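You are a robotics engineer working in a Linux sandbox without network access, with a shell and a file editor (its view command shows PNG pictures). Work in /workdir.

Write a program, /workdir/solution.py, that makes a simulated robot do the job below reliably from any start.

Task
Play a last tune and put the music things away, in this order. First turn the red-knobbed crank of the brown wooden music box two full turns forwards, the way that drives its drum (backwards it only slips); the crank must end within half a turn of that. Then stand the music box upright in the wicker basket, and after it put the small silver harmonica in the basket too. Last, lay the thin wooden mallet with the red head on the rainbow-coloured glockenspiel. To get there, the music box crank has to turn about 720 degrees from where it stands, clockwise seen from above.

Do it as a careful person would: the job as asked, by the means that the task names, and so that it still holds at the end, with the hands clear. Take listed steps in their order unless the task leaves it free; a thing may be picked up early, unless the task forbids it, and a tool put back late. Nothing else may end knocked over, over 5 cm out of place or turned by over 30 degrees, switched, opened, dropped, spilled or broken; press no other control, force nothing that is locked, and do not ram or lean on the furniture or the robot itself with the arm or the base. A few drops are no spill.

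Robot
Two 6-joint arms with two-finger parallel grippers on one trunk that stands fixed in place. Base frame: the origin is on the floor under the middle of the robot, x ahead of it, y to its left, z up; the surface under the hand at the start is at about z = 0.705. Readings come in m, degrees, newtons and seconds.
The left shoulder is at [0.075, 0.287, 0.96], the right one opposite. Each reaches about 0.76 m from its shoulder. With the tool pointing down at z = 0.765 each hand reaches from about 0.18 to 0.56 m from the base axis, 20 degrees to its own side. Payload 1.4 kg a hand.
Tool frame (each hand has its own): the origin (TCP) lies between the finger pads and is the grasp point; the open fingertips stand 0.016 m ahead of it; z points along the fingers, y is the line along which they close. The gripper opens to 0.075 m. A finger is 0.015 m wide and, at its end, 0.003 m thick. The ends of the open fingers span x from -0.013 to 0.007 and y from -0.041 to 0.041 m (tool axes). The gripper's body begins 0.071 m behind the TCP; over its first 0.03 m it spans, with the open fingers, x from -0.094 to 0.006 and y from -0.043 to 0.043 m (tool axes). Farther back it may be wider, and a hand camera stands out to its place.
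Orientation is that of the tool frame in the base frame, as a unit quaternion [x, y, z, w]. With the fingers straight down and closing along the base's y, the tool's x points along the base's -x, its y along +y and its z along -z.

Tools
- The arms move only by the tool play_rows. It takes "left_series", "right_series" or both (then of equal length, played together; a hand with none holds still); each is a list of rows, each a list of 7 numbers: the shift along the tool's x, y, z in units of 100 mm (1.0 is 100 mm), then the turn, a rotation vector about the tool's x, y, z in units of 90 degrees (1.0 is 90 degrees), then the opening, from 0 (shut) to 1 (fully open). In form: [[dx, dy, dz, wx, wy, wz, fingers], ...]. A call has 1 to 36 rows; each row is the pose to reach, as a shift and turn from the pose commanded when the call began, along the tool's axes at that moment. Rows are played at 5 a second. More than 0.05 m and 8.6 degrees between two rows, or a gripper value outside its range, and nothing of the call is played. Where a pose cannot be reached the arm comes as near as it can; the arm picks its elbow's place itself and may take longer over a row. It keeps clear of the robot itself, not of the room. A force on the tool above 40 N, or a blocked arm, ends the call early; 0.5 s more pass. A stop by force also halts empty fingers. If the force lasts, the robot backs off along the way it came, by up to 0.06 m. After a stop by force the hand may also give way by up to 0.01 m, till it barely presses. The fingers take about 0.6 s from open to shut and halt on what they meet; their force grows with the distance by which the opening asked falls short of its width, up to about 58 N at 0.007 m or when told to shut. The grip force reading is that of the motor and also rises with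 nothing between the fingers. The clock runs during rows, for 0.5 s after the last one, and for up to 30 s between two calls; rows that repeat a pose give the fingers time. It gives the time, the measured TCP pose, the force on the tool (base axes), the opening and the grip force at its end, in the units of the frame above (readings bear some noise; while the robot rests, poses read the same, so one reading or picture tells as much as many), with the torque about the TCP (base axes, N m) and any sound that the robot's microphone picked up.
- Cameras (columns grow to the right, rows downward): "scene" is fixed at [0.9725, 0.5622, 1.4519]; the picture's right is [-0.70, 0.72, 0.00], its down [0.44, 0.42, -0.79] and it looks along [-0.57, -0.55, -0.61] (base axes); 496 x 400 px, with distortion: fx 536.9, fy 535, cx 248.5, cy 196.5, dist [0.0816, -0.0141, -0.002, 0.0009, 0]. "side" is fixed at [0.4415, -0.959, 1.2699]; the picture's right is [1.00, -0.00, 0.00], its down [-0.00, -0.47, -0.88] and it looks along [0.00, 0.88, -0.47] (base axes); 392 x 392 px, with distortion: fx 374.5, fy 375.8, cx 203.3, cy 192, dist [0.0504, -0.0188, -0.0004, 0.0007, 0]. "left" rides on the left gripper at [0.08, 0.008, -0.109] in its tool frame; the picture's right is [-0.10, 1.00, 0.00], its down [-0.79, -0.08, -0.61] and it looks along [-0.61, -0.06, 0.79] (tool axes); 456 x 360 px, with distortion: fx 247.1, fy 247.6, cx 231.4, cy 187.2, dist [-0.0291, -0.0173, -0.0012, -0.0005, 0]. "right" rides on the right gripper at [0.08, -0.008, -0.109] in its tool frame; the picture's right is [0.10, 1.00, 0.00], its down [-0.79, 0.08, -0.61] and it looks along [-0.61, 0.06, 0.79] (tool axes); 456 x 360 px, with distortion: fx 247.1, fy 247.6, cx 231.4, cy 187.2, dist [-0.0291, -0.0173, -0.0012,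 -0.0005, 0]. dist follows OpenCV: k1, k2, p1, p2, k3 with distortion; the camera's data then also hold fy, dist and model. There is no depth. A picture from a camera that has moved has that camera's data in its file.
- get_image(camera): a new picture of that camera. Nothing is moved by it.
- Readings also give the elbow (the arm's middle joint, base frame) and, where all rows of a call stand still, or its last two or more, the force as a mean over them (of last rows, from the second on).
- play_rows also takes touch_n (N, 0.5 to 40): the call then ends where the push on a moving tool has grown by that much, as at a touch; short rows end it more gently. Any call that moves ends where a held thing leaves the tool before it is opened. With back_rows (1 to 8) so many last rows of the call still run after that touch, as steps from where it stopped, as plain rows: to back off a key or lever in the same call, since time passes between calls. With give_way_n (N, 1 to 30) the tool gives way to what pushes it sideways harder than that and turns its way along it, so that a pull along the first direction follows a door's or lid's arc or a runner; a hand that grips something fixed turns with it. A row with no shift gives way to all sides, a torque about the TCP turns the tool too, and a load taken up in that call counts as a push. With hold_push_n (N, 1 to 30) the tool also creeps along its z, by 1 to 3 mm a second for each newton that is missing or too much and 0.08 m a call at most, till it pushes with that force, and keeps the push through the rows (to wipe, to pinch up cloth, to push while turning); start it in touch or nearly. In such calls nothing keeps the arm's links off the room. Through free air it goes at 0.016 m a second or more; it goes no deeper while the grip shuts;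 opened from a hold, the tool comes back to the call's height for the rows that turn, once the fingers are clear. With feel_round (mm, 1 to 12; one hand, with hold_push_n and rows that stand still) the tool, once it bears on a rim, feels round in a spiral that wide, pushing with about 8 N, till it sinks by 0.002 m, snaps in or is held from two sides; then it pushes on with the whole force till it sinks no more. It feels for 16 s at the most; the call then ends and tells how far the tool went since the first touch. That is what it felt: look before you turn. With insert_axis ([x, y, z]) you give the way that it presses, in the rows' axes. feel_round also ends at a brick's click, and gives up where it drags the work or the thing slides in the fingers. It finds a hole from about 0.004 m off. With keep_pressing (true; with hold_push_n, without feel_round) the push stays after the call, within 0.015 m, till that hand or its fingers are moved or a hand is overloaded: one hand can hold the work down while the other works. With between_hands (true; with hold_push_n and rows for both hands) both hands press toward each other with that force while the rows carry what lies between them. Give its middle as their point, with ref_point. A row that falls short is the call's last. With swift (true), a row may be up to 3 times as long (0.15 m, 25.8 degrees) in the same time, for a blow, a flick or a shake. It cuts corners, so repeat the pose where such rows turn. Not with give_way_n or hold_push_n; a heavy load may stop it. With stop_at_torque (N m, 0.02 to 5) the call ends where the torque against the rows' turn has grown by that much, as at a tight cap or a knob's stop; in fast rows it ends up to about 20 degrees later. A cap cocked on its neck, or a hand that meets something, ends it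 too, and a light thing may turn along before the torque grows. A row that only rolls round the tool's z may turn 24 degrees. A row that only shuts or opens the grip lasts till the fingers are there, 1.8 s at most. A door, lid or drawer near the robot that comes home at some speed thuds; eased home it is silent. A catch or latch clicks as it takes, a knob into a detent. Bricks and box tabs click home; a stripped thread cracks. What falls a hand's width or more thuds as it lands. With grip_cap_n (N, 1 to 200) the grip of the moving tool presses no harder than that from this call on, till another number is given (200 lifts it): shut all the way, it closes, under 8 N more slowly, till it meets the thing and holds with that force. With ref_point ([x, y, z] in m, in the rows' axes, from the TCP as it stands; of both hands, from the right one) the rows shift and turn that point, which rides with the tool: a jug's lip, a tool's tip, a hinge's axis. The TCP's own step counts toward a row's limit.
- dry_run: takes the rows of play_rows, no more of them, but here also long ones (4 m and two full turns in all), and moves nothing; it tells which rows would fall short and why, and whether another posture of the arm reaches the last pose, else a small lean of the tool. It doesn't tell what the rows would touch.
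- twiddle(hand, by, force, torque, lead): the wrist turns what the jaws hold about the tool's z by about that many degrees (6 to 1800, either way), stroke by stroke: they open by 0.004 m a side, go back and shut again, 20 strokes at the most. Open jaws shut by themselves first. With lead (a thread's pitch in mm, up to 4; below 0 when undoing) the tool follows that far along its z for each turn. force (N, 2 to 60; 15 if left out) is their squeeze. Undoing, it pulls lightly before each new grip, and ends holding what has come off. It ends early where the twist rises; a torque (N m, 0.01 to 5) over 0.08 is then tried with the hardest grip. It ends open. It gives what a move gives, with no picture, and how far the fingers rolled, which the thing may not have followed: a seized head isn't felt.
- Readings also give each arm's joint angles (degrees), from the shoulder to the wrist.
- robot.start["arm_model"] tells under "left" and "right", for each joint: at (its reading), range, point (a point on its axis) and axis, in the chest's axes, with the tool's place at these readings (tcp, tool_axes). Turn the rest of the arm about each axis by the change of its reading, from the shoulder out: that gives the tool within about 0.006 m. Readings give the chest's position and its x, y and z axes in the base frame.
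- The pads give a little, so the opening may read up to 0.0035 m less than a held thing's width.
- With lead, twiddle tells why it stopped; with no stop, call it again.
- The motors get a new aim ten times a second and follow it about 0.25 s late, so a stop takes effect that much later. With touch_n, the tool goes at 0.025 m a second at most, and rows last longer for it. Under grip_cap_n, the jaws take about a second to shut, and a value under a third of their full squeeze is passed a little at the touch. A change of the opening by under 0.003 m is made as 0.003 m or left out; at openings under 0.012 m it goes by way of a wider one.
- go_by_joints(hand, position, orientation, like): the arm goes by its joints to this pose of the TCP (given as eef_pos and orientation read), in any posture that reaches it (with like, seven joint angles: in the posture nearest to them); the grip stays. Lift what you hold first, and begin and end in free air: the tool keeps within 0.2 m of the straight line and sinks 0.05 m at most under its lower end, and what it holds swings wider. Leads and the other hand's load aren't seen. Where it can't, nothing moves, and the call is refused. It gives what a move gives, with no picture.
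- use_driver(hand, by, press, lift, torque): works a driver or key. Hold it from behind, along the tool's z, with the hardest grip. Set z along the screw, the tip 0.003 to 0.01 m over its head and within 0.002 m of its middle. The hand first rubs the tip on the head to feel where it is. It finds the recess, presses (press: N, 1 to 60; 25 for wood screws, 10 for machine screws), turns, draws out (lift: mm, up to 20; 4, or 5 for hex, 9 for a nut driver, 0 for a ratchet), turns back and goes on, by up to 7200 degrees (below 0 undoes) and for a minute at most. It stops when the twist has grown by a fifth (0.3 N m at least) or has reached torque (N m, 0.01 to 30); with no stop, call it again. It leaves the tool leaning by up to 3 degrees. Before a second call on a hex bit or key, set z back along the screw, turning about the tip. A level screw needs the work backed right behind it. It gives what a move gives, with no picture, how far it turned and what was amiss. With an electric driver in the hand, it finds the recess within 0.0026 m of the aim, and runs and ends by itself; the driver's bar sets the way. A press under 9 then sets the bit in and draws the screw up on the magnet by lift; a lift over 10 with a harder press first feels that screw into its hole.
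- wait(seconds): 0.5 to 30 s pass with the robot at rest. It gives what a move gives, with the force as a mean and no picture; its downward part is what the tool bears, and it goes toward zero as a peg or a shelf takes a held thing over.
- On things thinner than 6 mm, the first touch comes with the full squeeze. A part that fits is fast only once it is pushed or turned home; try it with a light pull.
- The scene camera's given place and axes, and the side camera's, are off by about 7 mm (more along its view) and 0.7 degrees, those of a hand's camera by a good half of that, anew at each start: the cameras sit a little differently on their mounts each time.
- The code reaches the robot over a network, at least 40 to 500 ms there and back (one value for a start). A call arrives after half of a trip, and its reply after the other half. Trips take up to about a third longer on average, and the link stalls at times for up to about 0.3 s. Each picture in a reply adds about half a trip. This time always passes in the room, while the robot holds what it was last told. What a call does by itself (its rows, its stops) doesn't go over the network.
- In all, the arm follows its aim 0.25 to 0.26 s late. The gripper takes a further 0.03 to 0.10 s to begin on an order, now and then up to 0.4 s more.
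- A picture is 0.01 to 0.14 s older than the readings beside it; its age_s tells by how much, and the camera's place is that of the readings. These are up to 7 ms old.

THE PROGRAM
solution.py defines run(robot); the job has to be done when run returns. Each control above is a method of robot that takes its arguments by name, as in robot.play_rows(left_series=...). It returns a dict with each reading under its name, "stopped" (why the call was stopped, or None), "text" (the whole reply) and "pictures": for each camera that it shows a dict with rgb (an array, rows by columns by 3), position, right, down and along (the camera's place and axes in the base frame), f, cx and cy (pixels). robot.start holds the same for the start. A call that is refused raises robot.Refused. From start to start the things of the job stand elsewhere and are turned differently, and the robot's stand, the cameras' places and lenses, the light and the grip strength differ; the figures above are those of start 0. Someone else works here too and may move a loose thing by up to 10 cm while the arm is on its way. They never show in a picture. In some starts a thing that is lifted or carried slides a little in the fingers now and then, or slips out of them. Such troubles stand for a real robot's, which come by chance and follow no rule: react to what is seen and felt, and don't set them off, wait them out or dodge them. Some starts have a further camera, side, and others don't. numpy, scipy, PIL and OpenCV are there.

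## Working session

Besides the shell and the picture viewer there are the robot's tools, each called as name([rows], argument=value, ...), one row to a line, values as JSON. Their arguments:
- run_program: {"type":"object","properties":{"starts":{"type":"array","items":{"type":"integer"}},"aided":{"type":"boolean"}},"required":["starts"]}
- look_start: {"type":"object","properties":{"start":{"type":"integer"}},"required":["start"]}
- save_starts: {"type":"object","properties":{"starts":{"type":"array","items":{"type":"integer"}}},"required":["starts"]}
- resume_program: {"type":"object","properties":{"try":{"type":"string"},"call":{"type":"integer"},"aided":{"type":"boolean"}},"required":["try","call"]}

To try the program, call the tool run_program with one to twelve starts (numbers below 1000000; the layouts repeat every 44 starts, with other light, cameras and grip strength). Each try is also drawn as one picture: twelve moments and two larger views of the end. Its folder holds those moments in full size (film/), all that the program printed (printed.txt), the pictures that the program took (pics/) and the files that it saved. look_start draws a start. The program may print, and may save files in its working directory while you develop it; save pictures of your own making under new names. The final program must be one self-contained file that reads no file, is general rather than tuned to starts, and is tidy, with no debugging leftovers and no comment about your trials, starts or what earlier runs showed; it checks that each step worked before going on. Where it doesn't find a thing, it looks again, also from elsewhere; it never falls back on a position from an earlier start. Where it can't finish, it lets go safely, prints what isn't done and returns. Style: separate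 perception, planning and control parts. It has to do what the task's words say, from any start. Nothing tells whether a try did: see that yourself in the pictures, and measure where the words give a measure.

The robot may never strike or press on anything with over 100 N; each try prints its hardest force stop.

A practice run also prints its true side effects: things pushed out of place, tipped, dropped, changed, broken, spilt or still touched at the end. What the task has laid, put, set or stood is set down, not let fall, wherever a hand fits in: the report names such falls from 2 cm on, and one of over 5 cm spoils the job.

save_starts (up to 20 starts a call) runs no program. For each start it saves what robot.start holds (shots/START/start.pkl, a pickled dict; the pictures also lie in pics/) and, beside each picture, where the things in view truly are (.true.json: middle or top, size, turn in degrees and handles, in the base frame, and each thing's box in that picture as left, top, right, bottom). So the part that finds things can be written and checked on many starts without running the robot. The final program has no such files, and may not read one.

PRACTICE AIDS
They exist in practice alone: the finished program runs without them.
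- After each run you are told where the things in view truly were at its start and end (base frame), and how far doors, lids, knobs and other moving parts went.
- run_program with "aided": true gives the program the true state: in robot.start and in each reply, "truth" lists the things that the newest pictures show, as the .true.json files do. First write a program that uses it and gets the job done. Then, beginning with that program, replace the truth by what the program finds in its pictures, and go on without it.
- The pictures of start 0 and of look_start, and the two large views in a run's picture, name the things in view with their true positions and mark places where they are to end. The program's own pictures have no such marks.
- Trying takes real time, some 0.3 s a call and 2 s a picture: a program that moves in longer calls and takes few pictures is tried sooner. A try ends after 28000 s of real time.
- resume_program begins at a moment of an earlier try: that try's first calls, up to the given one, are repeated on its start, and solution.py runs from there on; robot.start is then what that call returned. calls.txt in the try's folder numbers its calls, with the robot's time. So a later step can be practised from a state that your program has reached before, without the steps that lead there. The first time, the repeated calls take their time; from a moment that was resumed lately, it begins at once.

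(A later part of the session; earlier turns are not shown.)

```bash
cd /workdir; cat dev/src/50_reach.py dev/src/17_bodies.py dev/src/15_shapes.py
```

```text
# ======================================================================================
# Planning: how the hand gets somewhere
# ======================================================================================

CRUISE = TABLE + BASKET_HEIGHT + 0.035
LEAST_BEND, MOST_LEAN = 33 * DEG, 60 * DEG


def heights(frames, points):
    return frames[..., 2, :3] @ points.T + frames[..., 2, 3:]


@dataclass
class Body:
    """A hand with its load, in the tool frame: balls on its surface, and the points on which it would stand."""
    balls: np.ndarray
    feet: np.ndarray
    load: np.ndarray = None

    @staticmethod
    def empty(opening):
        return Body(hand_balls(opening), finger_tips(opening))

    @staticmethod
    def holding(name, load, opening):
        points = carry(load, slab_points(SLABS[name][:1 if name == BOX else None], 0.04))
        return Body(np.vstack([hand_balls(opening), np.c_[points, np.zeros(len(points))]]),
                    np.vstack([finger_tips(opening), carry(load, slab_points(SLABS[name]))]), load)

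    def lowest(self, tools):
        return (heights(tools, self.balls[:, :3]) - self.balls[:, 3]).min(-1)


def clearance(tools, balls, obstacles, far=0.04):
    """The smallest gap between the balls and the cuboids for each tool frame, counted up to a limit."""
    flat = tools.reshape(-1, 4, 4)
    points, radii = np.c_[balls[:, :3], np.ones(len(balls))].T.astype(np.float32), balls[:, 3].astype(np.float32)
    places = (flat[:, :3].reshape(-1, 4).astype(np.float32) @ points).reshape(len(flat), 3, len(balls))
    low, high = (places - radii).min(2) - far, (places + radii).max(2) + far
    gaps = np.full(len(flat), far)
    for frame, half in obstacles:
        extent = np.abs(frame[:3, :3]) @ half
        near = ((low < frame[:3, 3] + extent) & (high > frame[:3, 3] - extent)).all(1)
        if near.any():
            local = (inverse(frame) @ flat[near]).astype(np.float32)
            square = sum(np.maximum(np.abs(local[:, k] @ points) - np.float32(half[k]), 0) ** 2 for k in range(3))
            gaps[near] = np.minimum(gaps[near], (np.sqrt(square) - radii).min(1))
    return gaps.reshape(tools.shape[:-2])


def gap_cost(gap):
    cost = np.clip((0.032 - gap) / 0.014, 0, None) ** 2 + np.clip((0.01 - gap) / 0.0015, 0, None)
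    return np.where(gap > 0.002, cost, np.inf)


def pivoted(frames, point, axis, angle):
    return shift(point) @ turn(axis, angle) @ shift(-point) @ frames


class Reach:
    """Postures and paths of one arm, in true joint angles."""

    def __init__(self, world, side):
        self.world, self.side, self.arm = world, side, world.arms[side]

    def limits(self):
        error = self.world.belief.error(self.side)
        return self.arm.low + error, self.arm.high + error

    def overstretched(self, joints):
        """Whether the elbow is too straight, or the forearm's end bent down too far."""
        low, high = self.limits()
        return (joints[..., 2] < low[2] + LEAST_BEND) | (joints[..., 3] > high[3] - 5 * DEG)

    def margin(self, joints):
        """How far the joints are from the limits that leaning does not relieve; negative if out of reach."""
        low, high = self.limits()
        high[3] = np.inf
        return np.where(self.overstretched(joints), -1, np.minimum(joints - low, high - joints).min(-1))

    def stance(self, tools, feet, most=MOST_LEAN):
        """Lean tool frames outward just as far as the arm needs to reach them, with the feet staying in
        their place and at their height. Returns the frames and the leans, infinite where more is needed."""
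        flat = tools.reshape(-1, 4, 4).copy()
        leans = np.where(self.overstretched(self.arm.solve(flat)), np.inf, 0)

        def leaning(frames, angle):
            middle = carry(frames, [feet.mean(0)])[:, 0]
            leaned = pivoted(frames, middle, np.cross(unit((middle - self.arm.points[0]) * [1, 1, 0]), Z), angle)
            leaned[:, 2, 3] += heights(frames, feet).min(1) - heights(leaned, feet).min(1)
            return leaned

        short = np.flatnonzero(leans)
        short = short[~self.overstretched(self.arm.solve(leaning(flat[short], most)))]
        if len(short):
            leans[short] = most
            for step in most / 2 ** np.arange(1, np.log2(most / DEG) + 1):
                leans[short] -= step * ~self.overstretched(self.arm.solve(leaning(flat[short], leans[short] - step)))
            flat[short] = leaning(flat[short], leans[short])
        return flat.reshape(tools.shape), leans.reshape(tools.shape[:-2])

    def column(self, tools, body, shares, most=MOST_LEAN):
        """Frames straight above the given ones, at these shares of the way up to cruising height."""
        rise = np.maximum(CRUISE - body.lowest(tools), 0)[..., None] * shares
        return self.stance(shift(rise[..., None] * Z) @ tools[..., None, :, :], body.feet, most)

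    def rate(self, tools, body, obstacles, lean_limits, keep=None):
        """What it costs to come down to each tool frame from above, or infinity, given the easy and the greatest
        lean at the bottom. The way down is only checked for so many of the best."""
        costs = np.zeros(len(tools))
        for shares, (easy, most), count in (([0.0], lean_limits, None), ([0.25, 0.5, 0.75, 1.0], (35 * DEG, MOST_LEAN), keep)):
            order = np.argsort(costs)[:count]
            order, total = order[np.isfinite(costs[order])], np.full(len(tools), np.inf)
            frames, leans = self.column(tools[order], body, np.array(shares), most)
            margin, lean = self.margin(self.arm.solve(frames)).min(1), leans.max(1) / easy
            fine = margin > 3 * DEG
            total[order[fine]] = np.maximum(costs[order[fine]], lean[fine] ** 2
                                            + np.clip(1 - margin[fine] / (12 * DEG), 0, 1) ** 2
                                            + gap_cost(clearance(frames[fine], body.balls, obstacles).min(1)))
            costs = total
        return costs

    def along(self, tools, body):
        """Joint angles for a row of tool frames."""
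        return self.arm.solve(self.stance(tools, body.feet)[0])

    def above(self, tool, body):
        return self.arm.solve(self.column(tool, body, np.ones(1))[0][0])

    def transit(self, goal, body):
        """A path to the given joint angles that stays at cruising height and keeps the load upright."""
        share = np.linspace(0, 1, 25)[1:-1]
        tools = self.arm.pose(self.world.joints(self.side) * (1 - share[:, None]) + goal * share[:, None])
        if body.load is not None:
            up = (tools @ body.load)[:, :3, 2]
            tools = pivoted(tools, tools[:, :3, 3], unit(np.cross(up, Z)), np.arccos(up[:, 2].clip(-1, 1)))
        tools[:, 2, 3] += np.maximum(CRUISE - body.lowest(tools), 0)
        arches = shift(np.multiply.outer(np.outer([0, 0.03, 0.06, 0.1], np.sqrt(np.sin(np.pi * share))), Z)) @ tools
        arches = self.stance(arches, body.feet)[0]
        best = np.argmax(clearance(arches, body.balls, TRUNK, 0.03).sum(1).round(3))
        return np.vstack([self.arm.solve(arches[best]), goal])

    def parked(self):
        side = np.sign(self.arm.points[0, 1])
        return self.arm.solve(shift([0.2, 0.56 * side, 1.0]) @ downward(60 * DEG * side))

    def vantage(self, point, distance):
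        """Joint angles from which the hand's camera has a point well in view, at about this distance."""
        away = point - self.arm.points[0]
        bearing = np.arctan2(away[1], away[0])
        radius, height, tilt = grid(np.arange(0.22, 0.56, 0.02), np.arange(0.9, 1.15, 0.03), np.arange(-20, 61, 5) * DEG)
        tools = level(*self.arm.points[0, :2], 0, bearing) @ shift(vector(radius, 0, height)) @ downward(0, tilt)
        joints, body = self.arm.solve(tools), Body.empty(FULL_OPENING)
        ray = carry(inverse(tools), [point])[:, 0] - [0.08, 0, -0.109]
        cost = ((np.arctan2(-ray[:, 0], ray[:, 2]) / DEG - 20) / 8) ** 2 + (tilt / (40 * DEG)) ** 2
        cost += ((np.linalg.norm(ray, axis=1) - distance) / 0.05) ** 2
        fine = (self.margin(joints) > 5 * DEG) & (body.lowest(tools) > CRUISE) & (clearance(tools, body.balls, TRUNK) > 0.03)
        return joints[np.argmin(np.where(fine, cost, np.inf))]
def slab(xs, ys, zs):
    """A cuboid as (frame, half sizes)."""
    low, high = np.array([xs, ys, zs]).T
    return shift((low + high) / 2), (high - low) / 2


def basket_walls():
    walls = []
    for quarter in range(4):
        depth, length = np.roll(BASKET_INSIDE, quarter)
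        spin = turn(Z, quarter * np.pi / 2)
        walls.append((spin @ shift([depth + 0.0145, 0, 0.064]) @ turn(Y, 5 * DEG), np.array([0.008, length + 0.029, 0.066])))
        walls.append((spin @ level(depth + 0.008, length + 0.008, 0.065, np.pi / 4), np.array([0.008, 0.02, 0.065])))
    return walls


# The room that each thing takes up.
SLABS = {
    BOX: [slab(0.07 * BOTH, 0.045 * BOTH, (0, 0.05)), slab(0.04 * BOTH, 0.028 * BOTH, (0.05, 0.078)),
          slab((0.025, 0.069), (-0.004, 0.026), (0.078, 0.125))],
    BASKET: basket_walls(),
    HARMONICA: [slab(0.051 * BOTH, 0.014 * BOTH, (0, 0.021))],
    MALLET: [slab((-0.1, 0.076), 0.004 * BOTH, (0, 0.015)), slab((0.076, 0.1), 0.012 * BOTH, (0, 0.024))],
    GLOCKENSPIEL: [slab(0.11 * BOTH, 0.0625 * BOTH, (0, 0.026))],
}
TRUNK = [slab((-0.1, 0.18), 0.42 * BOTH, (0.8, 0.857))] + [slab((0, 0.11), y + 0.045 * BOTH, (0.857, 1.05))
                                                           for y in (-0.3, 0, 0.3)]


def slab_points(slabs, spacing=np.inf):
    """The corners of cuboids, with further points along their level edges."""
    points = []
    for frame, half in slabs:
        xs, ys = (np.linspace(-h, h, 2 + int(2 * h / spacing)) for h in half[:2])
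        zs = half[2] * BOTH
        points.append(carry(frame, np.unique(np.vstack([block(xs, ys[[0, -1]], zs), block(xs[[0, -1]], ys, zs)]), axis=0)))
    return np.vstack(points)


def finger_tips(width):
    return block((-0.0065, 0.0056), (width / 2 + 0.003) * BOTH, [0.0165])


def hand_balls(width):
    """Balls (x, y, z, radius) that mark the surface of the fingers, the palm, the wrist and the camera."""
    balls = []
    for up in np.linspace(0, 1, 6):
        xs = np.linspace(-0.007 - 0.08 * up, 0.006, 2 + int(3 * up))
        balls += [(*point, 0) for point in block(xs, (width / 2 + 0.003 + 0.021 * up ** 1.4) * BOTH, [0.0165 - 0.071 * up])]
    balls += [(*point, 0) for point in block(np.linspace(-0.094, 0.006, 5), 0.043 * BOTH, (-0.071, -0.101))]
    balls += [(-0.044, 0, z, 0.045) for z in (-0.125, -0.166, -0.205, -0.24)]
    return np.array(balls + [(0.03, 0, -0.115, 0.014), (0.08, 0, -0.109, 0.022)])
# ======================================================================================
# What the things and the hand look like. A thing's frame lies under its middle.
# ======================================================================================

TABLE = 0.705
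BOX, BASKET, HARMONICA, MALLET, GLOCKENSPIEL = "music box", "basket", "harmonica", "mallet", "glockenspiel"
HOSTS = {BOX: BASKET, HARMONICA: BASKET, MALLET: GLOCKENSPIEL}
BOTH = np.array([-1.0, 1.0])

BASKET_FLOOR, BASKET_HEIGHT = 0.008, 0.13
BASKET_INSIDE, BASKET_OUTSIDE = np.array([0.151, 0.096]), np.array([0.18, 0.125])
BAR_TOP = 0.0225
CRANK_AXLE, CRANK_LENGTH, KNOB_RADIUS = np.array([0.029, 0.011, 0.111]), 0.032, 0.0077
FULL_OPENING = 0.075

# Each colour's middle and half range: hue (degrees), saturation, brightness and roughness,
# the last two against the table top.
COLOURS = {
    "table": ((-74, 0.40, 0.00, 0.0), (8, 0.22, 0.30, 0.2)),
    "wicker": ((-63, 0.52, -0.15, 0.5), (7, 0.25, 0.30, 0.28)),
    "wood": ((-43, 0.55, -0.27, 0.0), (12, 0.30, 0.20, 1.0)),
    "steel": ((0, 0.00, -0.02, 0.0), (180, 0.18, 0.27, 1.0)),
    "brass": ((-73, 1.00, -0.10, 0.0), (9, 0.44, 0.30, 1.0)),
    "comb": ((-55, 0.28, -0.30, 0.0), (25, 0.30, 0.16, 1.0)),
    "pearwood": ((-42, 0.45, -0.30, 0.0), (20, 0.36, 0.19, 1.0)),
    "hand": ((0, 0.00, -0.35, 0.0), (180, 0.18, 0.20, 1.0)),
    "stick": ((-55, 0.33, 0.03, 0.0), (10, 0.10, 0.15, 1.0)),
    "red": ((-13, 1.00, -0.22, 0.0), (14, 0.48, 0.25, 1.0)),
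    "orange": ((-54, 1.00, -0.05, 0.0), (10, 0.45, 0.15, 1.0)),
    "yellow": ((-80, 1.00, 0.04, 0.0), (7, 0.45, 0.15, 1.0)),
    "green": ((-131, 0.80, 0.00, 0.0), (18, 0.55, 0.17, 1.0)),
    "blue": ((138, 0.60, -0.08, 0.0), (22, 0.42, 0.17, 1.0)),
    "purple": ((61, 0.60, -0.14, 0.0), (20, 0.42, 0.20, 1.0)),
}


@dataclass(eq=False)
class Shape:
    """Convex parts as (colour, corners), the upper ones last, how finely they can be seen, and the colour
    that borders them if it is not that of the ground."""
    parts: list
    cell: float = 0.004
    contrast: float = 0.03
    blur: float = 1.0
    border: str = None

    @property
    def corners(self):
        return np.vstack([corners for _, corners in self.parts])


def knob_place(crank):
    return CRANK_AXLE + CRANK_LENGTH * vector(np.cos(crank), np.sin(crank), 0)


def box_shape():
    drum = lathe([(-0.036, 0.009), (0.02, 0.009)])[:, ::-1] + [0, 0.011, 0.064]
    return Shape([("wood", block(0.07 * BOTH, 0.045 * BOTH, (0, 0.048))),
                  ("steel", block((-0.0365, 0.0395), 0.028 * BOTH, (0.05, 0.054))),
                  ("brass", drum),
                  ("brass", block((0.02, 0.0375), (-0.003, 0.025), (0.054, 0.078)))], cell=0.005)


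def basket_shape():
    def rounded(half_x, half_y, radius, z):
        centres = block((half_x - radius) * BOTH, (half_y - radius) * BOTH, [0])
        return (centres[:, None] + lathe([(z, radius)], 16)).reshape(-1, 3)

    corners = np.vstack([rounded(0.162, 0.107, 0.027, 0.003), rounded(*BASKET_OUTSIDE, 0.037, 0.121),
                         rounded(0.173, 0.118, 0.03, BASKET_HEIGHT)])
    return Shape([("wicker", corners)], cell=0.008, blur=2.0)


def harmonica_shape():
    return Shape([("comb", block(0.0485 * BOTH, 0.012 * BOTH, (0.002, 0.015))),
                  ("steel", block(0.0485 * BOTH, 0.0122 * BOTH, (0.017, 0.019)))], blur=1.4)


def upended_harmonica_shape():
    """On its edge it shows its dark comb, between covers that mirror the ground."""
    return Shape([("pearwood", block(0.0505 * BOTH, 0.0058 * BOTH, (0.0265, 0.0275)))], blur=1.4, border="steel")


def mallet_shape():
    head = np.array([0.088, 0, 0.012])
    stick = carry(turn(Y, -2.4 * DEG), lathe([(-0.188, 0.0033), (-0.011, 0.0035)], 12)[:, ::-1])
    over = np.linspace(0, np.pi, 11)
    ball = 0.0114 * lathe(zip(np.cos(over), np.sin(over)))
    return Shape([("stick", stick + head), ("red", ball + head)], contrast=0.01)


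def glockenspiel_shape():
    colours = ("red", "orange", "yellow", "green", "blue", "purple")
    return Shape([(colour, block(0.035 * (i - 2.5) + 0.0138 * BOTH, (0.062 - 0.004 * i) * BOTH, (0.02, BAR_TOP)))
                  for i, colour in enumerate(colours)], cell=0.006)


def finger_shape(width):
    """Both fingers in the tool frame. Each cut is (z, back x, front x, set-back of the inner face, thickness)."""
    cuts = [(0.0165, -0.0065, 0.0056, 0, 0.003), (-0.008, -0.029, 0.005, 0.001, 0.0074),
            (-0.047, -0.065, 0.005, 0.0046, 0.0236), (-0.06, -0.075, 0.005, 0.0046, 0.0238)]
    corners = np.array([[(back, inner, z), (front, 0, z), (front, thick, z)] for z, back, front, inner, thick in cuts])
    corners[..., 1] += width / 2
    return Shape([("hand", piece.reshape(-1, 3) * [1, side, 1]) for side in BOTH
                  for piece in (corners[:2], corners[1:])])


SHAPES = {BOX: box_shape(), BASKET: basket_shape(), HARMONICA: harmonica_shape(), MALLET: mallet_shape(),
          GLOCKENSPIEL: glockenspiel_shape()}
UPENDED = {HARMONICA: upended_harmonica_shape()}
```

```bash
cd /workdir; cat dev/src/47_world.py dev/src/45_belief.py
```

```text
def lying(place, yaw):
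    """The uncertainty of a thing that lies level."""
    return np.array([place, place, 0.0007, 0.3 * DEG, 0.3 * DEG, yaw * DEG])


def within(frame, half, points):
    """Whether points lie over a rectangle about a frame's origin."""
    return (np.abs(carry(inverse(frame), points)[..., :2]) < half).all(-1)


class World:
    """What the pictures and readings tell about the arms and the things."""
    HELD = np.array([0.003, 0.003, 0.003, 3 * DEG, 3 * DEG, 3 * DEG])
    NEUTRAL, ENOUGH, SURE = 0.4, 0.12, 0.68
    CELL = 0.01
    CELLS = vector(np.arange(0.1, 1.1, CELL)[:, None], np.arange(-0.7, 0.8, CELL), TABLE)

    def __init__(self, start):
        self.arms = {side: Arm(model, start["chest position"]) for side, model in start["arm_model"].items()}
        self.cameras = list(start["pictures"])
        self.belief = Belief(self.arms, self.cameras)
        self.patterns = {shape: Pattern(shape) for shape in (*SHAPES.values(), *UPENDED.values())}
        self.looks = {name: [shape] for name, shape in SHAPES.items()}
        self.table_colours = {camera: [] for camera in self.cameras}
        self.widths, self.crank, self.footprints = {}, None, []
        self.seen_bare = np.zeros(self.CELLS.shape[:2])
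        self.random = np.random.default_rng(0)
        self.feel(start)

    def feel(self, readings):
        for side, arm in self.arms.items():
            axes = Rotation.from_quat(readings[f"{side}_orientation"]).as_matrix().T
            self.belief.move(side, arm.solve(from_axes(axes, readings[f"{side}_eef_pos"])))
            self.widths[side] = readings[f"{side}_gripper_width"]

    def joints(self, side):
        return self.belief.joints[side] + self.belief.error(side)

    def tool(self, side):
        return self.belief.tool(side)

    def frame(self, name):
        return self.belief.thing(name)

    def held_by(self, side):
        return next((name for name, holder in self.belief.holders.items() if holder == side), None)

    def resting(self):
        """The frames of all known things that no hand holds."""
        return {name: self.frame(name) for name, holder in self.belief.holders.items() if holder is None}

    def support(self, name, place):
        """What a thing at this place lies on: its name (None for the table) and its height."""
        things = self.resting()
        if name != BASKET and BASKET in things and within(things[BASKET], BASKET_INSIDE, [place])[0]:
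            return BASKET, TABLE + BASKET_FLOOR
        if name == MALLET and GLOCKENSPIEL in things and within(things[GLOCKENSPIEL], (0.1, 0.055), [place])[0]:
            return GLOCKENSPIEL, TABLE + BAR_TOP
        return None, TABLE

    def on_host(self, name):
        return name in self.resting() and self.support(name, self.frame(name)[:3, 3])[0] == HOSTS[name]

    def on_table(self, points):
        """Whether points lie over the part of the table that things have been seen to rest on and between."""
        hull = cv2.convexHull(np.vstack(self.footprints).astype(np.float32))[:, 0]
        outward = unit((np.roll(hull, -1, 0) - hull)[:, ::-1] * [1, -1])
        return (points[..., :2] @ outward.T < (hull * outward).sum(1) + 0.01).all(-1)

    def bare(self, points):
        """Whether some picture has shown nothing but table top under these points."""
        cells = np.round((points[..., :2] - self.CELLS[0, 0, :2]) / self.CELL).astype(int).clip(0, np.array(self.seen_bare.shape) - 1)
        return self.seen_bare[cells[..., 0], cells[..., 1]] > 0.5

    def _laid(self, name, frame):
        return level(*frame[:2, 3], self.support(name, frame[:3, 3])[1], yaw_of(frame))

    def take(self, name, side, grip):
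        """Attach a thing to a hand. The jaws centre it and line it up, but leave it where it is along their faces."""
        off = to_twist(inverse(self.tool(side)) @ self.frame(name) @ grip) * [1, 0, 1, 0, 1, 0]
        self.belief.anchor(name, from_twist(off) @ inverse(grip), self.HELD, side)

    def leave(self, name, dropped=False):
        self.belief.anchor(name, self._laid(name, self.frame(name)), lying(0.03, 20) if dropped else lying(0.006, 6))
        if dropped and name in UPENDED:
            self.looks[name] = [SHAPES[name], UPENDED[name]]

    def slide(self, frames):
        for name, frame in frames.items():
            if not np.allclose(frame, self.frame(name)):
                self.belief.anchor(name, frame, lying(0.008, 4))

    def develop(self, camera, picture):
        """A view of a picture in which the robot's own parts are left out."""
        view = View(camera, picture)
        colours = self.table_colours[camera]
        if view.table is not None:
            colours.append(view.table)
        view.table = np.median(colours, 0) if colours else typical("table")
        if camera in self.arms and self.widths[camera] > 0.95 * FULL_OPENING:
            self._fit_fingers(view)
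        eye = inverse(self.belief.camera(view))
        for side in self.arms:
            view = view.without(eye, self._arm_solids(side, side == camera), 3)
        bare = sample(view.likeness("table") * view.free, view.project(eye, self.CELLS), cv2.BORDER_CONSTANT)
        self.seen_bare = np.maximum(self.seen_bare, ndimage.uniform_filter(bare, 3))
        return view

    def _fit_fingers(self, view):
        tips = copy.copy(view)
        tips.free = view.free * (np.arange(len(view.free)) < 0.755 * len(view.free))[:, None]
        frame, doubt = self.belief.expect(view, view.camera)
        fit = fit_outline(tips, finger_shape(self.widths[view.camera]), frame, frame, doubt, (16, 11, 7, 5, 3, 3, 3))
        if fit and fit.quality > 0.7:
            self.belief.absorb(view, view.camera, fit)

    def _arm_solids(self, side, hand_only):
        solids = [corners for _, corners in finger_shape(self.widths[side]).parts]
        solids.append(block((-0.094, 0.006), 0.05 * BOTH, (-0.058, -0.101)))
        if hand_only:
            return [carry(self.tool(side), corners) for corners in solids]
        solids.append(block((-0.09, 0.1), 0.025 * BOTH, (-0.09, -0.135)))
        ball = 0.045 * lathe([(-0.9, 0.5), (0, 1), (0.9, 0.5)], 8)
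        bones = np.vstack([self.arms[side].skeleton(self.joints(side)), carry(self.tool(side), [[-0.044, 0, -0.1]])])
        return ([carry(self.tool(side), corners) for corners in solids]
                + [np.vstack([ball + first, ball + second]) for first, second in zip(bones, bones[1:])])

    def _unobstructed(self, view, name):
        """The view without those parts of other things that could stand in front of this one."""
        base = self.frame(name)[2, 3] if name in self.belief.anchors else TABLE
        height = base + 0.6 * SHAPES[name].corners[:, 2].max()
        solids = [carry(self.frame(other), slab_points([piece])) for other in self.belief.anchors if other != name
                  for piece in SLABS[other]]
        solids = [np.maximum(corners, [-np.inf, -np.inf, height]) for corners in solids if corners[:, 2].max() > height + 0.01]
        return view.without(inverse(self.belief.camera(view)), solids, 1)

    def _match(self, belief, view, name, fresh):
        """Lay a thing over a view near where a belief expects it, and correct the belief by that.
        Returns how well it matches, from 0 to 1, and how much this view counts. A fresh find has to
        match by both its colours and its outline; elsewhere the outline counts most."""
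        shape, pattern = belief.shapes[name], self.patterns[belief.shapes[name]]
        expected, doubt = belief.expect(view, name)
        frame = expected
        if pattern.shown(view, frame) < 0.2:
            return 0.0, 0.0
        for scale in () if fresh else (1.3, 0.4):
            draws = self.random.normal(size=(250, 6)) * np.linspace(0, scale, 250)[:, None] ** 0.5
            frames = frame @ from_twist(draws @ np.linalg.cholesky(doubt).T)
            offsets = to_twist(inverse(expected) @ frames)
            frame = frames[np.argmax(pattern.score(view, frames) - 0.006 * (offsets @ np.linalg.inv(doubt) * offsets).sum(1))]
        inside = belief.holders[name] is None and self.support(name, belief.thing(name)[:3, 3])[0] == BASKET
        ground = shape.border or ("wicker" if inside else "table")
        fit = fit_outline(view, shape, frame, expected, doubt, (11, 7, 5, 3, 3), ground)
        shown = pattern.shown(view, fit.frame) if fit else 0
        if shown < 0.2:
            return 0.0, 0.0
        offset = to_twist(inverse(expected) @ fit.frame)
        surprise = max(offset @ np.linalg.solve(doubt, offset) - 16, 0)
        score = max(pattern.score(view, fit.frame) / shown, 0)
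        match = np.sqrt(score * fit.quality) if fresh else 0.3 * score + 0.7 * fit.quality
        match *= np.exp(-surprise / 40)
        if match > self.NEUTRAL + 0.05 and fit.quality > 0.45:
            belief.absorb(view, name, fit)
        return match, min(shown, fit.share) * min(1, fit.count / 80) ** 0.5

    def _weigh(self, belief, views, name, found=None):
        """The evidence of all views for a belief about a thing, and how much they count in all."""
        matches, weights = np.transpose([self._match(belief, view, name, view is found)
                                         for view in sorted(views, key=lambda view: view is not found)])
        return weights @ (matches - self.NEUTRAL), weights.sum()

    def _track(self, name, views):
        """The best belief about a thing near its known place, with its evidence and the views' weight."""
        trials = [self.belief.fork({name: shape}) for shape in self.looks[name]]
        for trial in trials:
            trial.loosen(name, self.HELD if trial.holders[name] else lying(0.001, 0.6))
        return max([(trial, *self._weigh(trial, views, name)) for trial in trials], key=lambda result: result[1])

    def _search(self, name, views):
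        """Beliefs about a thing wherever a view seems to show it, each with its evidence."""
        for view, shape in itertools.product(views, self.looks[name]):
            for frame in self.patterns[shape].search(view, self.belief.camera(view), TABLE, 2):
                if self._possible(name, frame):
                    trial = self.belief.fork({name: shape})
                    trial.anchor(name, self._laid(name, frame), lying(0.04, 8))
                    yield trial, self._weigh(trial, views, name, view)[0]

    def locate(self, name, views, lost=False):
        """Bring a thing's frame up to date, searching the views if it seems to be elsewhere. Returns whether it was seen."""
        views = [self._unobstructed(view, name) for view in views]
        known, held = name in self.belief.anchors, self.belief.holders.get(name)
        best, evidence, weight = self._track(name, views) if known else (None, 0.0, 0.0)
        doubtful = evidence < (self.SURE - self.NEUTRAL) * weight if weight > 0.25 else lost or not known
        if doubtful and not held:
            bar = max(evidence + 0.1, 1.5 * self.ENOUGH) if known else self.ENOUGH
            for trial, support in self._search(name, views):
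                if support > bar:
                    best, evidence, bar = trial, support, support
        if evidence > 0:
            self._adopt(best, name)
        if evidence > 3 * self.ENOUGH and not held:
            self.footprints.append(carry(self.frame(name), slab_points(SLABS[name]))[:, :2])
        return evidence > self.ENOUGH / 2

    def _adopt(self, belief, name):
        """Take over a belief. A thing that looks the same both ways round keeps the way it had."""
        if name in (BASKET, HARMONICA) and name in self.belief.anchors and apart(self.frame(name), belief.thing(name))[1] > np.pi / 2:
            belief.anchor(name, belief.thing(name) @ turn(Z, np.pi), lying(0.004, 2))
        self.belief = belief

    def _possible(self, name, frame):
        """A thing cannot lie in the middle of another one, unless that is meant to take it."""
        return name == BASKET or not any(within(place, 0.7 * np.abs(SHAPES[other].corners).max(0)[:2], [frame[:3, 3]])[0]
                                         for other, place in self.resting().items() if other not in (name, HOSTS.get(name)))

    def read_crank(self, views, middle):
        """Find the crank's angle, within half a turn of the given one, as that at which its knob looks red."""
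        cranks = middle + np.arange(-180, 180, 2) * DEG
        knobs = shift(knob_place(cranks))
        core = lathe([(-0.008, 0.004), (0, 0.005), (0.007, 0.004)], 6)
        scores, weights = np.zeros((2, len(cranks)))
        for view in views:
            eye = inverse(self.belief.camera(view))
            others = [carry(frame, corners) for name, frame in self.resting().items()
                      for colour, corners in SHAPES[name].parts if colour == "red"]
            frame = eye @ self.frame(BOX)
            aside = unit(np.cross(inverse(frame)[:3, 3] - CRANK_AXLE, Z))
            flanks = BOTH[:, None, None] * 1.9 * KNOB_RADIUS * aside + vector(0, 0, [-0.006, 0, 0.006])
            redness = view.likeness("red") * view.free
            dimmed = redness * (0.6 + 0.4 * view.without(eye, others, 2).free)
            inner, outer = (view.project(frame @ knobs, points) for points in (core, flanks.reshape(-1, 3)))
            weight = np.mean(view.focus) / np.linalg.norm(frame[:3, 3])
            scores += weight * (sample(dimmed, inner, cv2.BORDER_CONSTANT).mean(1) - 0.7 * sample(redness, outer).mean(1))
            weights += weight * (0.3 + 0.7 * sample(view.free, inner, cv2.BORDER_CONSTANT).mean(1))
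        scores = ndimage.gaussian_filter1d(scores / weights, 2, mode="wrap")
        if scores.max() < 0.3:
            return False
        offsets = wrap(cranks - cranks[scores.argmax()])
        peak = np.clip(scores - 0.6 * scores.max(), 0, None) * (np.abs(offsets) < 25 * DEG)
        self.crank = cranks[scores.argmax()] + np.average(offsets, weights=peak)
        return True
class Belief:
    """A Kalman filter over the errors of the arms' readings, of the cameras' places, and the things' frames.

    Each arm has a lasting bias in its joints and a slack that changes as it moves. A thing's frame is a
    twist away from its anchor, which is fixed in the room or in the hand that holds it."""
    BIAS, SLACK = np.radians([1.0, 1.0, 1.5, 2.5, 2.5, 2.5]), np.full(6, 0.4 * DEG)
    HAND_CAMERA = np.array([0.004, 0.004, 0.006, 0.5 * DEG, 0.5 * DEG, 0.5 * DEG])
    FIXED_CAMERA = np.array([0.008, 0.008, 0.015, 0.8 * DEG, 0.8 * DEG, 0.8 * DEG])
    FIT_NOISE = np.diag([0.0007, 0.0007, 0.0007, 0.25 * DEG, 0.25 * DEG, 0.25 * DEG]) ** 2
    FIT_WEIGHT = 0.25

    def __init__(self, arms, cameras):
        self.arms = arms
        spreads = {camera: self.HAND_CAMERA if camera in arms else self.FIXED_CAMERA for camera in cameras}
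        spreads.update({(side, "bias"): self.BIAS for side in arms})
        spreads.update({(side, "slack"): self.SLACK for side in arms})
        spreads.update({name: np.zeros(6) for name in SHAPES})
        self.rows = {key: row for row, key in enumerate(spreads)}
        self.state = np.zeros((len(spreads), 6))
        self.doubt = np.diag(np.concatenate(list(spreads.values())) ** 2)
        self.joints, self.anchors, self.holders, self.shapes = {}, {}, {}, dict(SHAPES)

    def fork(self, shapes=()):
        other = copy.copy(self)
        other.__dict__.update({key: value.copy() for key, value in vars(self).items()})
        other.shapes.update(shapes)
        return other

    def _part(self, key, state=None):
        return (self.state if state is None else state)[..., self.rows[key], :]

    def _fade(self, key, kept, spread):
        """Keep a share of what is known about one part, and add the given uncertainty."""
        span = slice(6 * self.rows[key], 6 * self.rows[key] + 6)
        self.state[self.rows[key]] *= kept
        self.doubt[span] *= kept
        self.doubt[:, span] *= kept
        self.doubt[span, span] += np.diag(spread) ** 2

    def move(self, side, joints):
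        kept = np.exp(-np.linalg.norm(joints - self.joints.get(side, joints)) / (90 * DEG))
        self._fade((side, "slack"), kept, self.SLACK * np.sqrt(1 - kept ** 2))
        self.joints[side] = joints

    def anchor(self, name, frame, spread, holder=None):
        self._fade(name, 0, spread)
        self.anchors[name], self.holders[name] = frame, holder

    def loosen(self, name, spread):
        self._fade(name, 1, spread)

    def error(self, side, state=None):
        return self._part((side, "bias"), state) + self._part((side, "slack"), state)

    def tool(self, side, state=None):
        return self.arms[side].pose(self.joints[side] + self.error(side, state))

    def thing(self, name, state=None):
        frame = self.anchors[name] @ from_twist(self._part(name, state))
        return self.tool(self.holders[name], state) @ frame if self.holders[name] else frame

    def camera(self, view, state=None):
        frame = view.given @ from_twist(self._part(view.camera, state))
        if view.camera in self.arms:
            read = self.arms[view.camera].pose(self.joints[view.camera])
            return self.tool(view.camera, state) @ inverse(read) @ frame
        return frame

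    def _linearise(self, view, target):
        """The frame of a thing or a hand in a camera's axes, and how it changes with the state."""
        step, size = 1e-5, self.state.size
        states = self.state + step * np.eye(size + 1, size, -1).reshape(size + 1, -1, 6)
        frames = inverse(self.camera(view, states)) @ (self.tool if target in self.arms else self.thing)(target, states)
        return frames[0], to_twist(inverse(frames[0]) @ frames[1:]).T / step

    def expect(self, view, target):
        frame, slope = self._linearise(view, target)
        return frame, slope @ self.doubt @ slope.T + self.FIT_NOISE

    def absorb(self, view, target, fit):
        soften = np.linalg.inv(np.eye(6) / self.FIT_WEIGHT + fit.information @ self.FIT_NOISE)
        information, pull, before = soften @ fit.information, soften @ fit.pull, self.state
        for _ in range(2):
            frame, slope = self._linearise(view, target)
            miss = to_twist(inverse(frame) @ fit.frame) + slope @ (self.state - before).ravel()
            gain = self.doubt @ slope.T @ np.linalg.inv(np.eye(6) + information @ slope @ self.doubt @ slope.T)
            self.state = before + (gain @ (information @ miss + pull)).reshape(-1, 6)
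        doubt = self.doubt - gain @ information @ slope @ self.doubt
        self.doubt = (doubt + doubt.T) / 2
```

```bash
cd /workdir; cat dev/rec.py dev/fake.py dev/mkres.py dev/build.sh dev/par.sh; cat dev/src/00_head.py dev/src/20_kinematics.py; ls runs | tail -15
```

```text
# ---- development only ----
import pickle, time, sys, traceback
_OUT = open('trace.txt', 'w') if 'REPLAY' not in globals() else sys.stdout
_TN = {BOX:'music box',BASKET:'wicker basket',HARMONICA:'harmonica',MALLET:'glockenspiel mallet',GLOCKENSPIEL:'toy glockenspiel'}
class _Rec:
    def __init__(s, r): s.r, s.start, s.Refused, s.log, s.truth = r, r.start, r.Refused, [], {}
    def __getattr__(s, k):
        def f(**a):
            try: o = getattr(s.r, k)(**a)
            except s.r.Refused as e: s.log.append((k, a, str(e))); raise
            s.log.append((k, a, o))
            for t in o.get('truth', []): s.truth[t['name']] = t
            return o
        return f
_R = None
def _say(*a): print('%3d' % len(_R.log), *a, file=_OUT, flush=True)
def _f(F): return '(%.3f %.3f %.3f %.0f)' % (*F[:3, 3], yaw_of(F) / DEG)
def _hook(cls, name, show):
    g = getattr(cls, name)
    def h(self, *a, **k):
        t = time.process_time()
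        o = g(self, *a, **k); m = show(self, o, *a, **k); t = time.process_time() - t
        if m: _say(name, m, '[%.0fs]' % t if t > 3 and cls is not Job else '')
        return o
    setattr(cls, name, h)
def _way(n, w): return 'None' if not w else '%s %s g%s%s cost %.1f %s' % (n, w.side, [i for i, g in enumerate(GRIPS[n]) if g is w.grip], '' if w.approach is None or np.allclose(w.approach, w.grip.frame) else '*', w.cost, _f(w.goal))
_M = []
def _m(self, o, b, v, n, rough): _M.append('%s%s %.2f/%.1f' % (v.camera[:2], '!' if rough else '', *o))
def _loc(self, o, n, views, **k):
    t = _R.truth.get(_TN[n]); m = ' '.join(_M[:len(views)]) + (' +%d' % (len(_M) - len(views)) if len(_M) > len(views) else ''); _M.clear()
    if n not in self.belief.anchors: return n + ' unknown'
    F = self.frame(n); return '%s %s %s %s %s' % (n[:5], 'ok' if o else 'UNSEEN', _f(F), m, 'true (%.3f %.3f %.0f)' % (*t['centre'][:2], t['yaw']) if t else '')
_hook(World, '_match', _m); _hook(World, 'locate', _loc)
_hook(World, 'read_crank', lambda s, o, *a: '%s %s true %s' % (o, s.crank is not None and round(s.crank / DEG), _R.truth.get('music box crank', {}).get('now')))
_hook(Mover, 'transfer', lambda s, o, n, t: _way(n, o)); _hook(Mover, 'basket_aid', lambda s, o, *a: _way(BASKET, o))
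_hook(Winder, 'stroke', lambda s, o, *a: o and '%s %.0f..%.0f flip %.0f' % (o.side, o.cranks[0] / DEG, o.cranks[-1] / DEG, o.flip))
_hook(Rig, 'fingers', lambda s, o, side, w, **k: '%s ask %.4f got %.4f' % (side, w, o))
def _fol(s, o, side, path, *a, **k):
    T = s.world.arms[side].pose(np.asarray(path)[-1]); N = s.world.tool(side); r = _R.log[-1][2]
    return '%s to %s lean %.0f el %.0f off %s F %s w %.4f' % (side[0], _f(T), 180 - tilt_of(T) / DEG, r[side + '_joint angles'][3], ((N - T)[:3, 3] * 1000).round().astype(int).tolist(), np.round(r[side + '_wrist_force']).astype(int).tolist(), r[side + '_gripper_width'])
_hook(Rig, 'follow', _fol)
_print = print
def print(*a, **k):
    if not k: _say('PRINT', *a)
    if k or 'REPLAY' not in globals(): _print(*a, **k)
_run = run
def run(robot):
    global _R
    _R = _Rec(robot)
    try: _run(_R)
    finally:
        if 'REPLAY' not in globals(): pickle.dump((robot.start, _R.log), open('log.pkl', 'wb')); _say('cpu %.0f' % time.process_time())
# kinematic stand-in to shake out code errors: ideal arm, no pictures (locate is stubbed)
from p1 import *
core.use(globals(),'60','70')
def go(s):
    d=load(s);T=truth(s)
    class Rb:
        start=d
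        class Refused(Exception): pass
        def __init__(r): r.T={h:from_axes(Rotation.from_quat(d[h+'_orientation']).as_matrix().T,d[h+'_eef_pos']) for h in('left','right')};r.w={h:.075 for h in r.T};r.n=0;r.rows=0
        def play_rows(r,grip_cap_n=None,**k):
            (h,rows),=k.items();h=h.split('_')[0];R=np.array(rows);F=from_twist(R[:,:6]/Rig.ROW_UNITS);a,b=apart(np.vstack([np.eye(4)[None],F[:-1]]),F);r.n+=1;r.rows+=len(R)
            assert a.max()<.05 and b.max()<8.6*DEG and len(R)<=36,(a.max(),b.max())
            r.T[h]=r.T[h]@F[-1];r.w[h]=R[-1,6]*.075 or J.grip.width
            return {'stopped':None,'text':'',**{k:v for h in r.T for k,v in{h+'_orientation':Rotation.from_matrix(r.T[h][:3,:3]).as_quat(),h+'_eef_pos':r.T[h][:3,3],h+'_gripper_width':r.w[h]}.items()}}
    rb=Rb();J=Job(rb);W=J.world;W.belief=Belief(W.arms,W.cameras);W.feel(d);W.seen_bare[:]=1;W.crank=0.
    for n,k in TN.items(): W.belief.anchor(n,tframe(T[k]),lying(.001,1));W.footprints.append(carry(W.frame(n),slab_points(SLABS[n]))[:,:2])
    W.locate=lambda *a,**k:True;J.rig.views=lambda *c:[];W.read_crank=lambda v,m:True
    tc=J.turn_crank;ci=J.close_in;o=[]
    def t(st): tc(st);W.crank=st.cranks[-1]+Winder.LAG;o.append('%s%.0f'%(st.side[0],W.crank/DEG))
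    def c(n,w): J.grip=w.grip;ci(n,w);o.append('%s %s%d:%.1f'%(n[:4],w.side[0],gi(n,w.grip),w.cost))
    J.turn_crank=t;J.close_in=c;t0=time.time();J.do();print(s,*o,'calls',rb.n,'rows',rb.rows,'%.0fs'%(time.time()-t0),flush=True)
for s in ([int(a) for a in sys.argv[2:]] or range(44))[int(sys.argv[1])::2]: go(s)
# python mkres.py RUN N : solution.py that goes on from the state after call N of RUN (for resume_program)
from replay import *
import base64,zlib,os
run,n=sys.argv[1],int(sys.argv[2]);g,J=replay(run,n,old=len(sys.argv)>3);W=J.world;c=J.carried
st={k:v for k,v in Rb(run,0).start.items() if k not in('pictures','truth')};st['pictures']={}
d=snap(g,W);d['W']['seen_bare']=W.seen_bare.astype(np.float16)
d.update(start=st,cams=W.cameras,J={k:getattr(J,k) for k in('out','side','crank_goal','basket_offset','basket_moves','fallen','fixed') if hasattr(J,k)},R={k:getattr(J.rig,k) for k in('aims','leads','openings')},
  way=c and (c.side,c.grip.frame,c.grip.width,c.grip.opening,c.approach,c.goal),looks=[k for k,v in getattr(W,'looks',{}).items() if len(v)>1])
print({k:g['_f'](W.frame(k)) for k in W.belief.anchors},d['J'],W.belief.holders)
os.system('bash build.sh')
open('/workdir/solution.py','a').write('''
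import base64, zlib
_D = pickle.loads(zlib.decompress(base64.b64decode(%r)))
def _run(R):
    R.start = dict(_D['start'], pictures=dict.fromkeys(_D['cams']))
    dv = World.develop; World.develop = lambda *a: None; J = Job(R); World.develop = dv
    vars(J.world.belief).update(_D['B']); vars(J.world).update(_D['W']); J.world.seen_bare = J.world.seen_bare.astype(float)
    vars(J).update(_D['J']); vars(J.rig).update(_D['R']); w = _D['way']
    if w: J.carried = Way(0, w[0], Grip(*w[1:4]), *w[4:])
    for k in _D['looks']: J.world.looks[k].append(UPENDED[k])
    lo = World.locate; World.locate = lambda s, n, v, **k: v is not J.first_views and lo(s, n, v, **k)
    J.do()
'''%base64.b64encode(zlib.compress(pickle.dumps(d))))
cd /workdir/dev; python -c "
import core,sys
s=core.src().replace('\n\n\n\n','\n\n\n')
open('/workdir/solution.py','w').write(s+(open('rec.py').read() if len(sys.argv)<2 else ''))" $1; python -m py_compile ../solution.py; wc -l ../solution.py
export OMP_NUM_THREADS=1 OPENBLAS_NUM_THREADS=1; f=$1; shift; (timeout 560 python $f 0 "$@" > o0.txt 2>&1 &  timeout 560 python $f 1 "$@" > o1.txt 2>&1; wait); cat o0.txt o1.txt | sort -n -s
"""Wind the music box, put it and the harmonica in the basket, and lay the mallet on the glockenspiel."""

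import copy
import functools
import itertools
from dataclasses import dataclass

import cv2
import numpy as np
from scipy import ndimage
from scipy.spatial.transform import Rotation
class Arm:
    """Kinematics of one arm: a turning shoulder, three joints in one plane, a swing and a roll."""

    def __init__(self, model, chest):
        used = [i for i, (low, high) in enumerate(model["range"]) if high > low]
        self.at = np.radians(model["at"])[used]
        self.low, self.high = np.radians(model["range"])[used].T
        self.points = p = np.array(model["point"])[used] + chest
        self.axes = a = unit(np.array(model["axis"])[used])
        self.tool = from_axes(model["tool_axes"], np.array(model["tcp"]) + chest)
        wrist = p[5] + a[5] * np.dot(p[4] - p[5], a[5])
        self.wrist = carry(inverse(self.tool), [wrist])[0]
        self.offset = np.linalg.norm((p[1] - p[0])[:2])
        self.upper, self.fore, self.neck = np.linalg.norm([p[2] - p[1], p[3] - p[2], wrist - p[3]], axis=1)
        side = np.sign(a[0, 2])
        self.signs = np.array([side, 1, 1, 1, side, side])
        self.zero = self.at - self.signs * self._angles(self.tool)

    def links(self, joints):
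        """How each link has moved away from the model's posture."""
        moved = [np.eye(4)]
        for i, (point, axis) in enumerate(zip(self.points, self.axes)):
            moved.append(moved[-1] @ shift(point) @ turn(axis, joints[..., i] - self.at[i]) @ shift(-point))
        return moved[1:]

    def pose(self, joints):
        return self.links(joints)[-1] @ self.tool

    def skeleton(self, joints):
        """The places of the shoulder, the elbow, the forearm's end and the wrist."""
        links = self.links(joints)
        places = [carry(links[i], [self.points[i]])[0] for i in (1, 2, 3)]
        return np.array(places + [carry(links[-1] @ self.tool, [self.wrist])[0]])

    def solve(self, tool):
        """Joint angles for a tool frame. Out of reach, the elbow is straight."""
        middle = (self.low + self.high) / 2
        return middle + wrap(self.zero + self.signs * self._angles(tool) - middle)

    def _angles(self, tool):
        wrist = tool[..., :3, :] @ np.r_[self.wrist, 1]
        away = wrist - self.points[0]
        bearing = np.arctan2(away[..., 1], away[..., 0])
        cos, sin = np.cos(bearing)[..., None], np.sin(bearing)[..., None]
        outward = cos * tool[..., 0, :3] + sin * tool[..., 1, :3]
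        across = cos * tool[..., 1, :3] - sin * tool[..., 0, :3]
        pitch = np.pi - np.arctan2(outward[..., 2], -tool[..., 2, 2])
        swing = np.arcsin(np.clip(across[..., 2], -1, 1))
        roll = np.arctan2(across[..., 0], across[..., 1])
        out = np.hypot(away[..., 0], away[..., 1]) - self.offset - self.neck * np.sin(pitch)
        up = wrist[..., 2] - self.points[1, 2] - self.neck * np.cos(pitch)
        span = np.hypot(out, up)
        cosine = (span ** 2 - self.upper ** 2 - self.fore ** 2) / (2 * self.upper * self.fore)
        bend = np.arccos(np.clip(cosine, -1, 1))
        lift = np.arctan2(out, up) - np.arctan2(self.fore * np.sin(bend), self.upper + self.fore * np.cos(bend))
        return np.stack([bearing, lift, bend, pitch - lift - bend, -swing, roll], -1)
015_start41
015_start42
015_start43
016_start34
017_start38
018_start100
018_start103
018_start111
018_start112
018_start124
018_start128
018_start131
018_start89
018_start97
018_start98
```

```bash
cd /workdir; grep -n -i -E "baske|PRINT" runs/018_start89/trace.txt | cut -c1-170 | head -60; echo; awk '/fingers left ask 0.0000 got 0.01/{c++} c>=1' runs/018_start89/trace.txt | grep -E "follow|fingers" | head -30 | cut -c1-150
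```

```text
1:  0 locate baske ok (0.819 0.286 0.705 154) sc! 0.83/1.0 ri 0.00/0.0 le 0.00/0.0 si 0.59/1.0 +28  
7:  4 locate baske ok (0.829 0.285 0.705 154) sc 0.78/1.0 si 0.49/1.0 le 0.00/0.0 ri 0.00/0.0 +32 true (0.820 0.282 -26) 
30: 26 locate baske ok (0.827 0.286 0.705 154) sc 0.82/1.0 si 0.54/1.0 ri 0.80/0.1 true (0.820 0.282 -26) 
90: 69 locate baske ok (0.830 0.281 0.705 154) sc 0.82/1.0 si 0.54/1.0 le 0.79/0.3 true (0.820 0.282 -26) 
95: 69 basket_aid basket left g[17] cost 1.0 (0.746 0.286 0.705 154) 
97: 71 locate baske ok (0.834 0.279 0.705 154) le 0.88/0.3 true (0.820 0.282 -26) 
99: 73 locate baske ok (0.834 0.278 0.705 154) le 0.85/0.2 true (0.820 0.282 -26) 
101: 75 locate baske UNSEEN (0.835 0.278 0.705 154) le 0.66/0.2 true (0.820 0.282 -26) 
102: 77 locate baske ok (0.835 0.278 0.705 154) le 0.70/0.2 sc 0.80/0.9 si 0.46/0.9 +18 true (0.820 0.282 -26) 
109: 84 PRINT Trying again: the left arm fell short.
111: 86 PRINT Trying again: the left arm fell short.
114: 90 locate baske ok (0.709 0.282 0.705 150) sc 0.33/1.0 si 0.23/1.0 le 0.00/0.0 +18 true (0.694 0.286 -30) 
119: 90 basket_aid None 
121: 91 PRINT Trying again: the left arm fell short.
123: 94 locate baske ok (0.710 0.282 0.705 150) sc 0.76/1.0 si 0.57/1.0 le 0.00/0.0 +18 true (0.694 0.286 -30) 
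128: 94 basket_aid None 
144:111 locate baske ok (0.710 0.281 0.705 150) sc 0.73/0.6 si 0.58/0.9 le 0.00/0.0 +12 true (0.694 0.286 -30) 
150:116 locate baske ok (0.710 0.281 0.705 150) le 0.00/0.0 sc 0.80/0.4 si 0.55/0.3 true (0.694 0.286 -30) 
155:122 locate baske ok (0.710 0.280 0.705 150) sc 0.71/0.7 si 0.58/0.7 le 0.77/0.1 +18 true (0.694 0.286 -30) 
160:125 locate baske ok (0.710 0.280 0.705 150) sc 0.72/0.7 si 0.62/0.7 le 0.79/0.1 +18 true (0.694 0.286 -30) 
164:125 basket_aid None [4s]
179:140 locate baske ok (0.710 0.281 0.705 150) sc 0.73/0.8 si 0.65/0.9 le 0.70/0.1 true (0.694 0.286 -30) 
185:145 locate baske ok (0.710 0.281 0.705 150) le 0.00/0.0 sc 0.68/0.6 si 0.66/0.3 +18 true (0.694 0.286 -30) 
190:151 locate baske ok (0.710 0.281 0.706 150) sc 0.73/0.8 si 0.62/0.9 le 0.62/0.1 +18 true (0.694 0.286 -30) 
195:154 locate baske ok (0.710 0.282 0.705 150) sc 0.72/0.8 si 0.62/0.8 le 0.74/0.1 +18 true (0.694 0.286 -30) 
200:156 locate baske UNSEEN (0.709 0.281 0.706 150) le 0.86/0.1 true (0.694 0.286 -30) 
201:158 locate baske ok (0.709 0.281 0.706 150) le 0.86/0.1 sc 0.73/0.9 si 0.56/0.9 +18 true (0.694 0.286 -30) 
203:160 locate baske UNSEEN (0.709 0.281 0.706 150) le 0.00/0.0 true (0.694 0.286 -30) 
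204:162 locate baske ok (0.709 0.280 0.705 150) le 0.00/0.0 sc 0.71/0.9 si 0.58/0.8 +18 true (0.694 0.286 -30) 
206:164 locate baske UNSEEN (0.709 0.280 0.705 150) le 0.00/0.0 true (0.694 0.286 -30) 
207:166 locate baske ok (0.710 0.280 0.705 150) le 0.00/0.0 sc 0.74/0.9 si 0.65/0.8 true (0.694 0.286 -30) 
219:179 locate baske ok (0.779 0.271 0.705 150) sc 0.73/0.9 si 0.51/0.9 le 0.87/0.1 +18 true (0.763 0.279 -30) 
224:182 locate baske ok (0.780 0.271 0.705 150) sc 0.75/0.9 si 0.50/0.9 le 0.91/0.1 +18 true (0.763 0.279 -30) 
241:196 locate baske ok (0.780 0.271 0.705 150) sc 0.79/0.9 si 0.50/0.9 ri 0.00/0.0 +12 true (0.763 0.279 -30) 
252:207 locate baske ok (0.780 0.271 0.706 150) sc 0.78/0.9 si 0.52/0.9 ri 0.00/0.0 +12 true (0.763 0.279 -30) 

169 fingers left ask 0.0000 got 0.0105 
170 follow l to (0.593 0.300 0.823 60) lean 0 el 42 off [-9, 0, -1] F [-2, 1, 3] w 0.0109 
171 follow l to (0.593 0.300 0.823 60) lean 0 el 40 off [-8, 1, -1] F [-10, 0, 3] w 0.0109 
172 follow l to (0.593 0.300 0.823 60) lean 0 el 40 off [-6, 0, -1] F [-10, 0, 3] w 0.0109 
173 follow l to (0.593 0.300 0.823 60) lean 0 el 40 off [2, -1, -1] F [-2, 1, 4] w 0.0102 
174 follow l to (0.595 0.299 0.823 60) lean 1 el 41 off [-1, 0, 0] F [-1, 0, 2] w 0.0099 
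175 fingers left ask 0.0560 got 0.0558 
176 follow l to (0.593 0.299 0.889 60) lean 4 el 42 off [-4, -1, -11] F [14, 0, 2] w 0.0558 
183 follow l to (0.200 0.560 1.000 -120) lean 0 el 83 off [-1, -1, 2] F [0, -2, -2] w 0.0745 
184 follow r to (0.529 -0.122 0.889 -110) lean 8 el 36 off [1, 1, -2] F [-8, -3, -2] w 0.0398 
186 follow r to (0.530 -0.122 0.757 -110) lean 2 el 39 off [-2, -1, -3] F [-4, -1, 1] w 0.0398 
188 follow r to (0.530 -0.122 0.722 -110) lean 1 el 36 off [-2, 0, -1] F [2, 1, 1] w 0.0398 
190 fingers right ask 0.0000 got 0.0068 
191 follow r to (0.527 -0.122 0.895 -110) lean 9 el 38 off [-2, -1, -5] F [1, 0, -2] w 0.0068 
193 follow r to (0.660 -0.264 0.891 89) lean 23 el 35 off [-1, -2, -2] F [5, 0, 1] w 0.0068 
197 follow r to (0.659 -0.264 0.891 90) lean 23 el 36 off [-2, 0, -2] F [-6, 0, 0] w 0.0068 
198 follow r to (0.660 -0.264 0.777 90) lean 19 el 39 off [-1, 0, 0] F [0, 0, 1] w 0.0068 
202 follow r to (0.660 -0.264 0.741 90) lean 18 el 37 off [0, 0, 4] F [-7, 0, 6] w 0.0068 
203 fingers right ask 0.0228 got 0.0228 
204 follow r to (0.664 -0.265 0.891 90) lean 25 el 38 off [1, -1, -2] F [3, -1, -2] w 0.0228 
208 follow r to (0.200 -0.560 1.000 120) lean 0 el 83 off [1, -3, 2] F [2, -3, 0] w 0.0745 
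```

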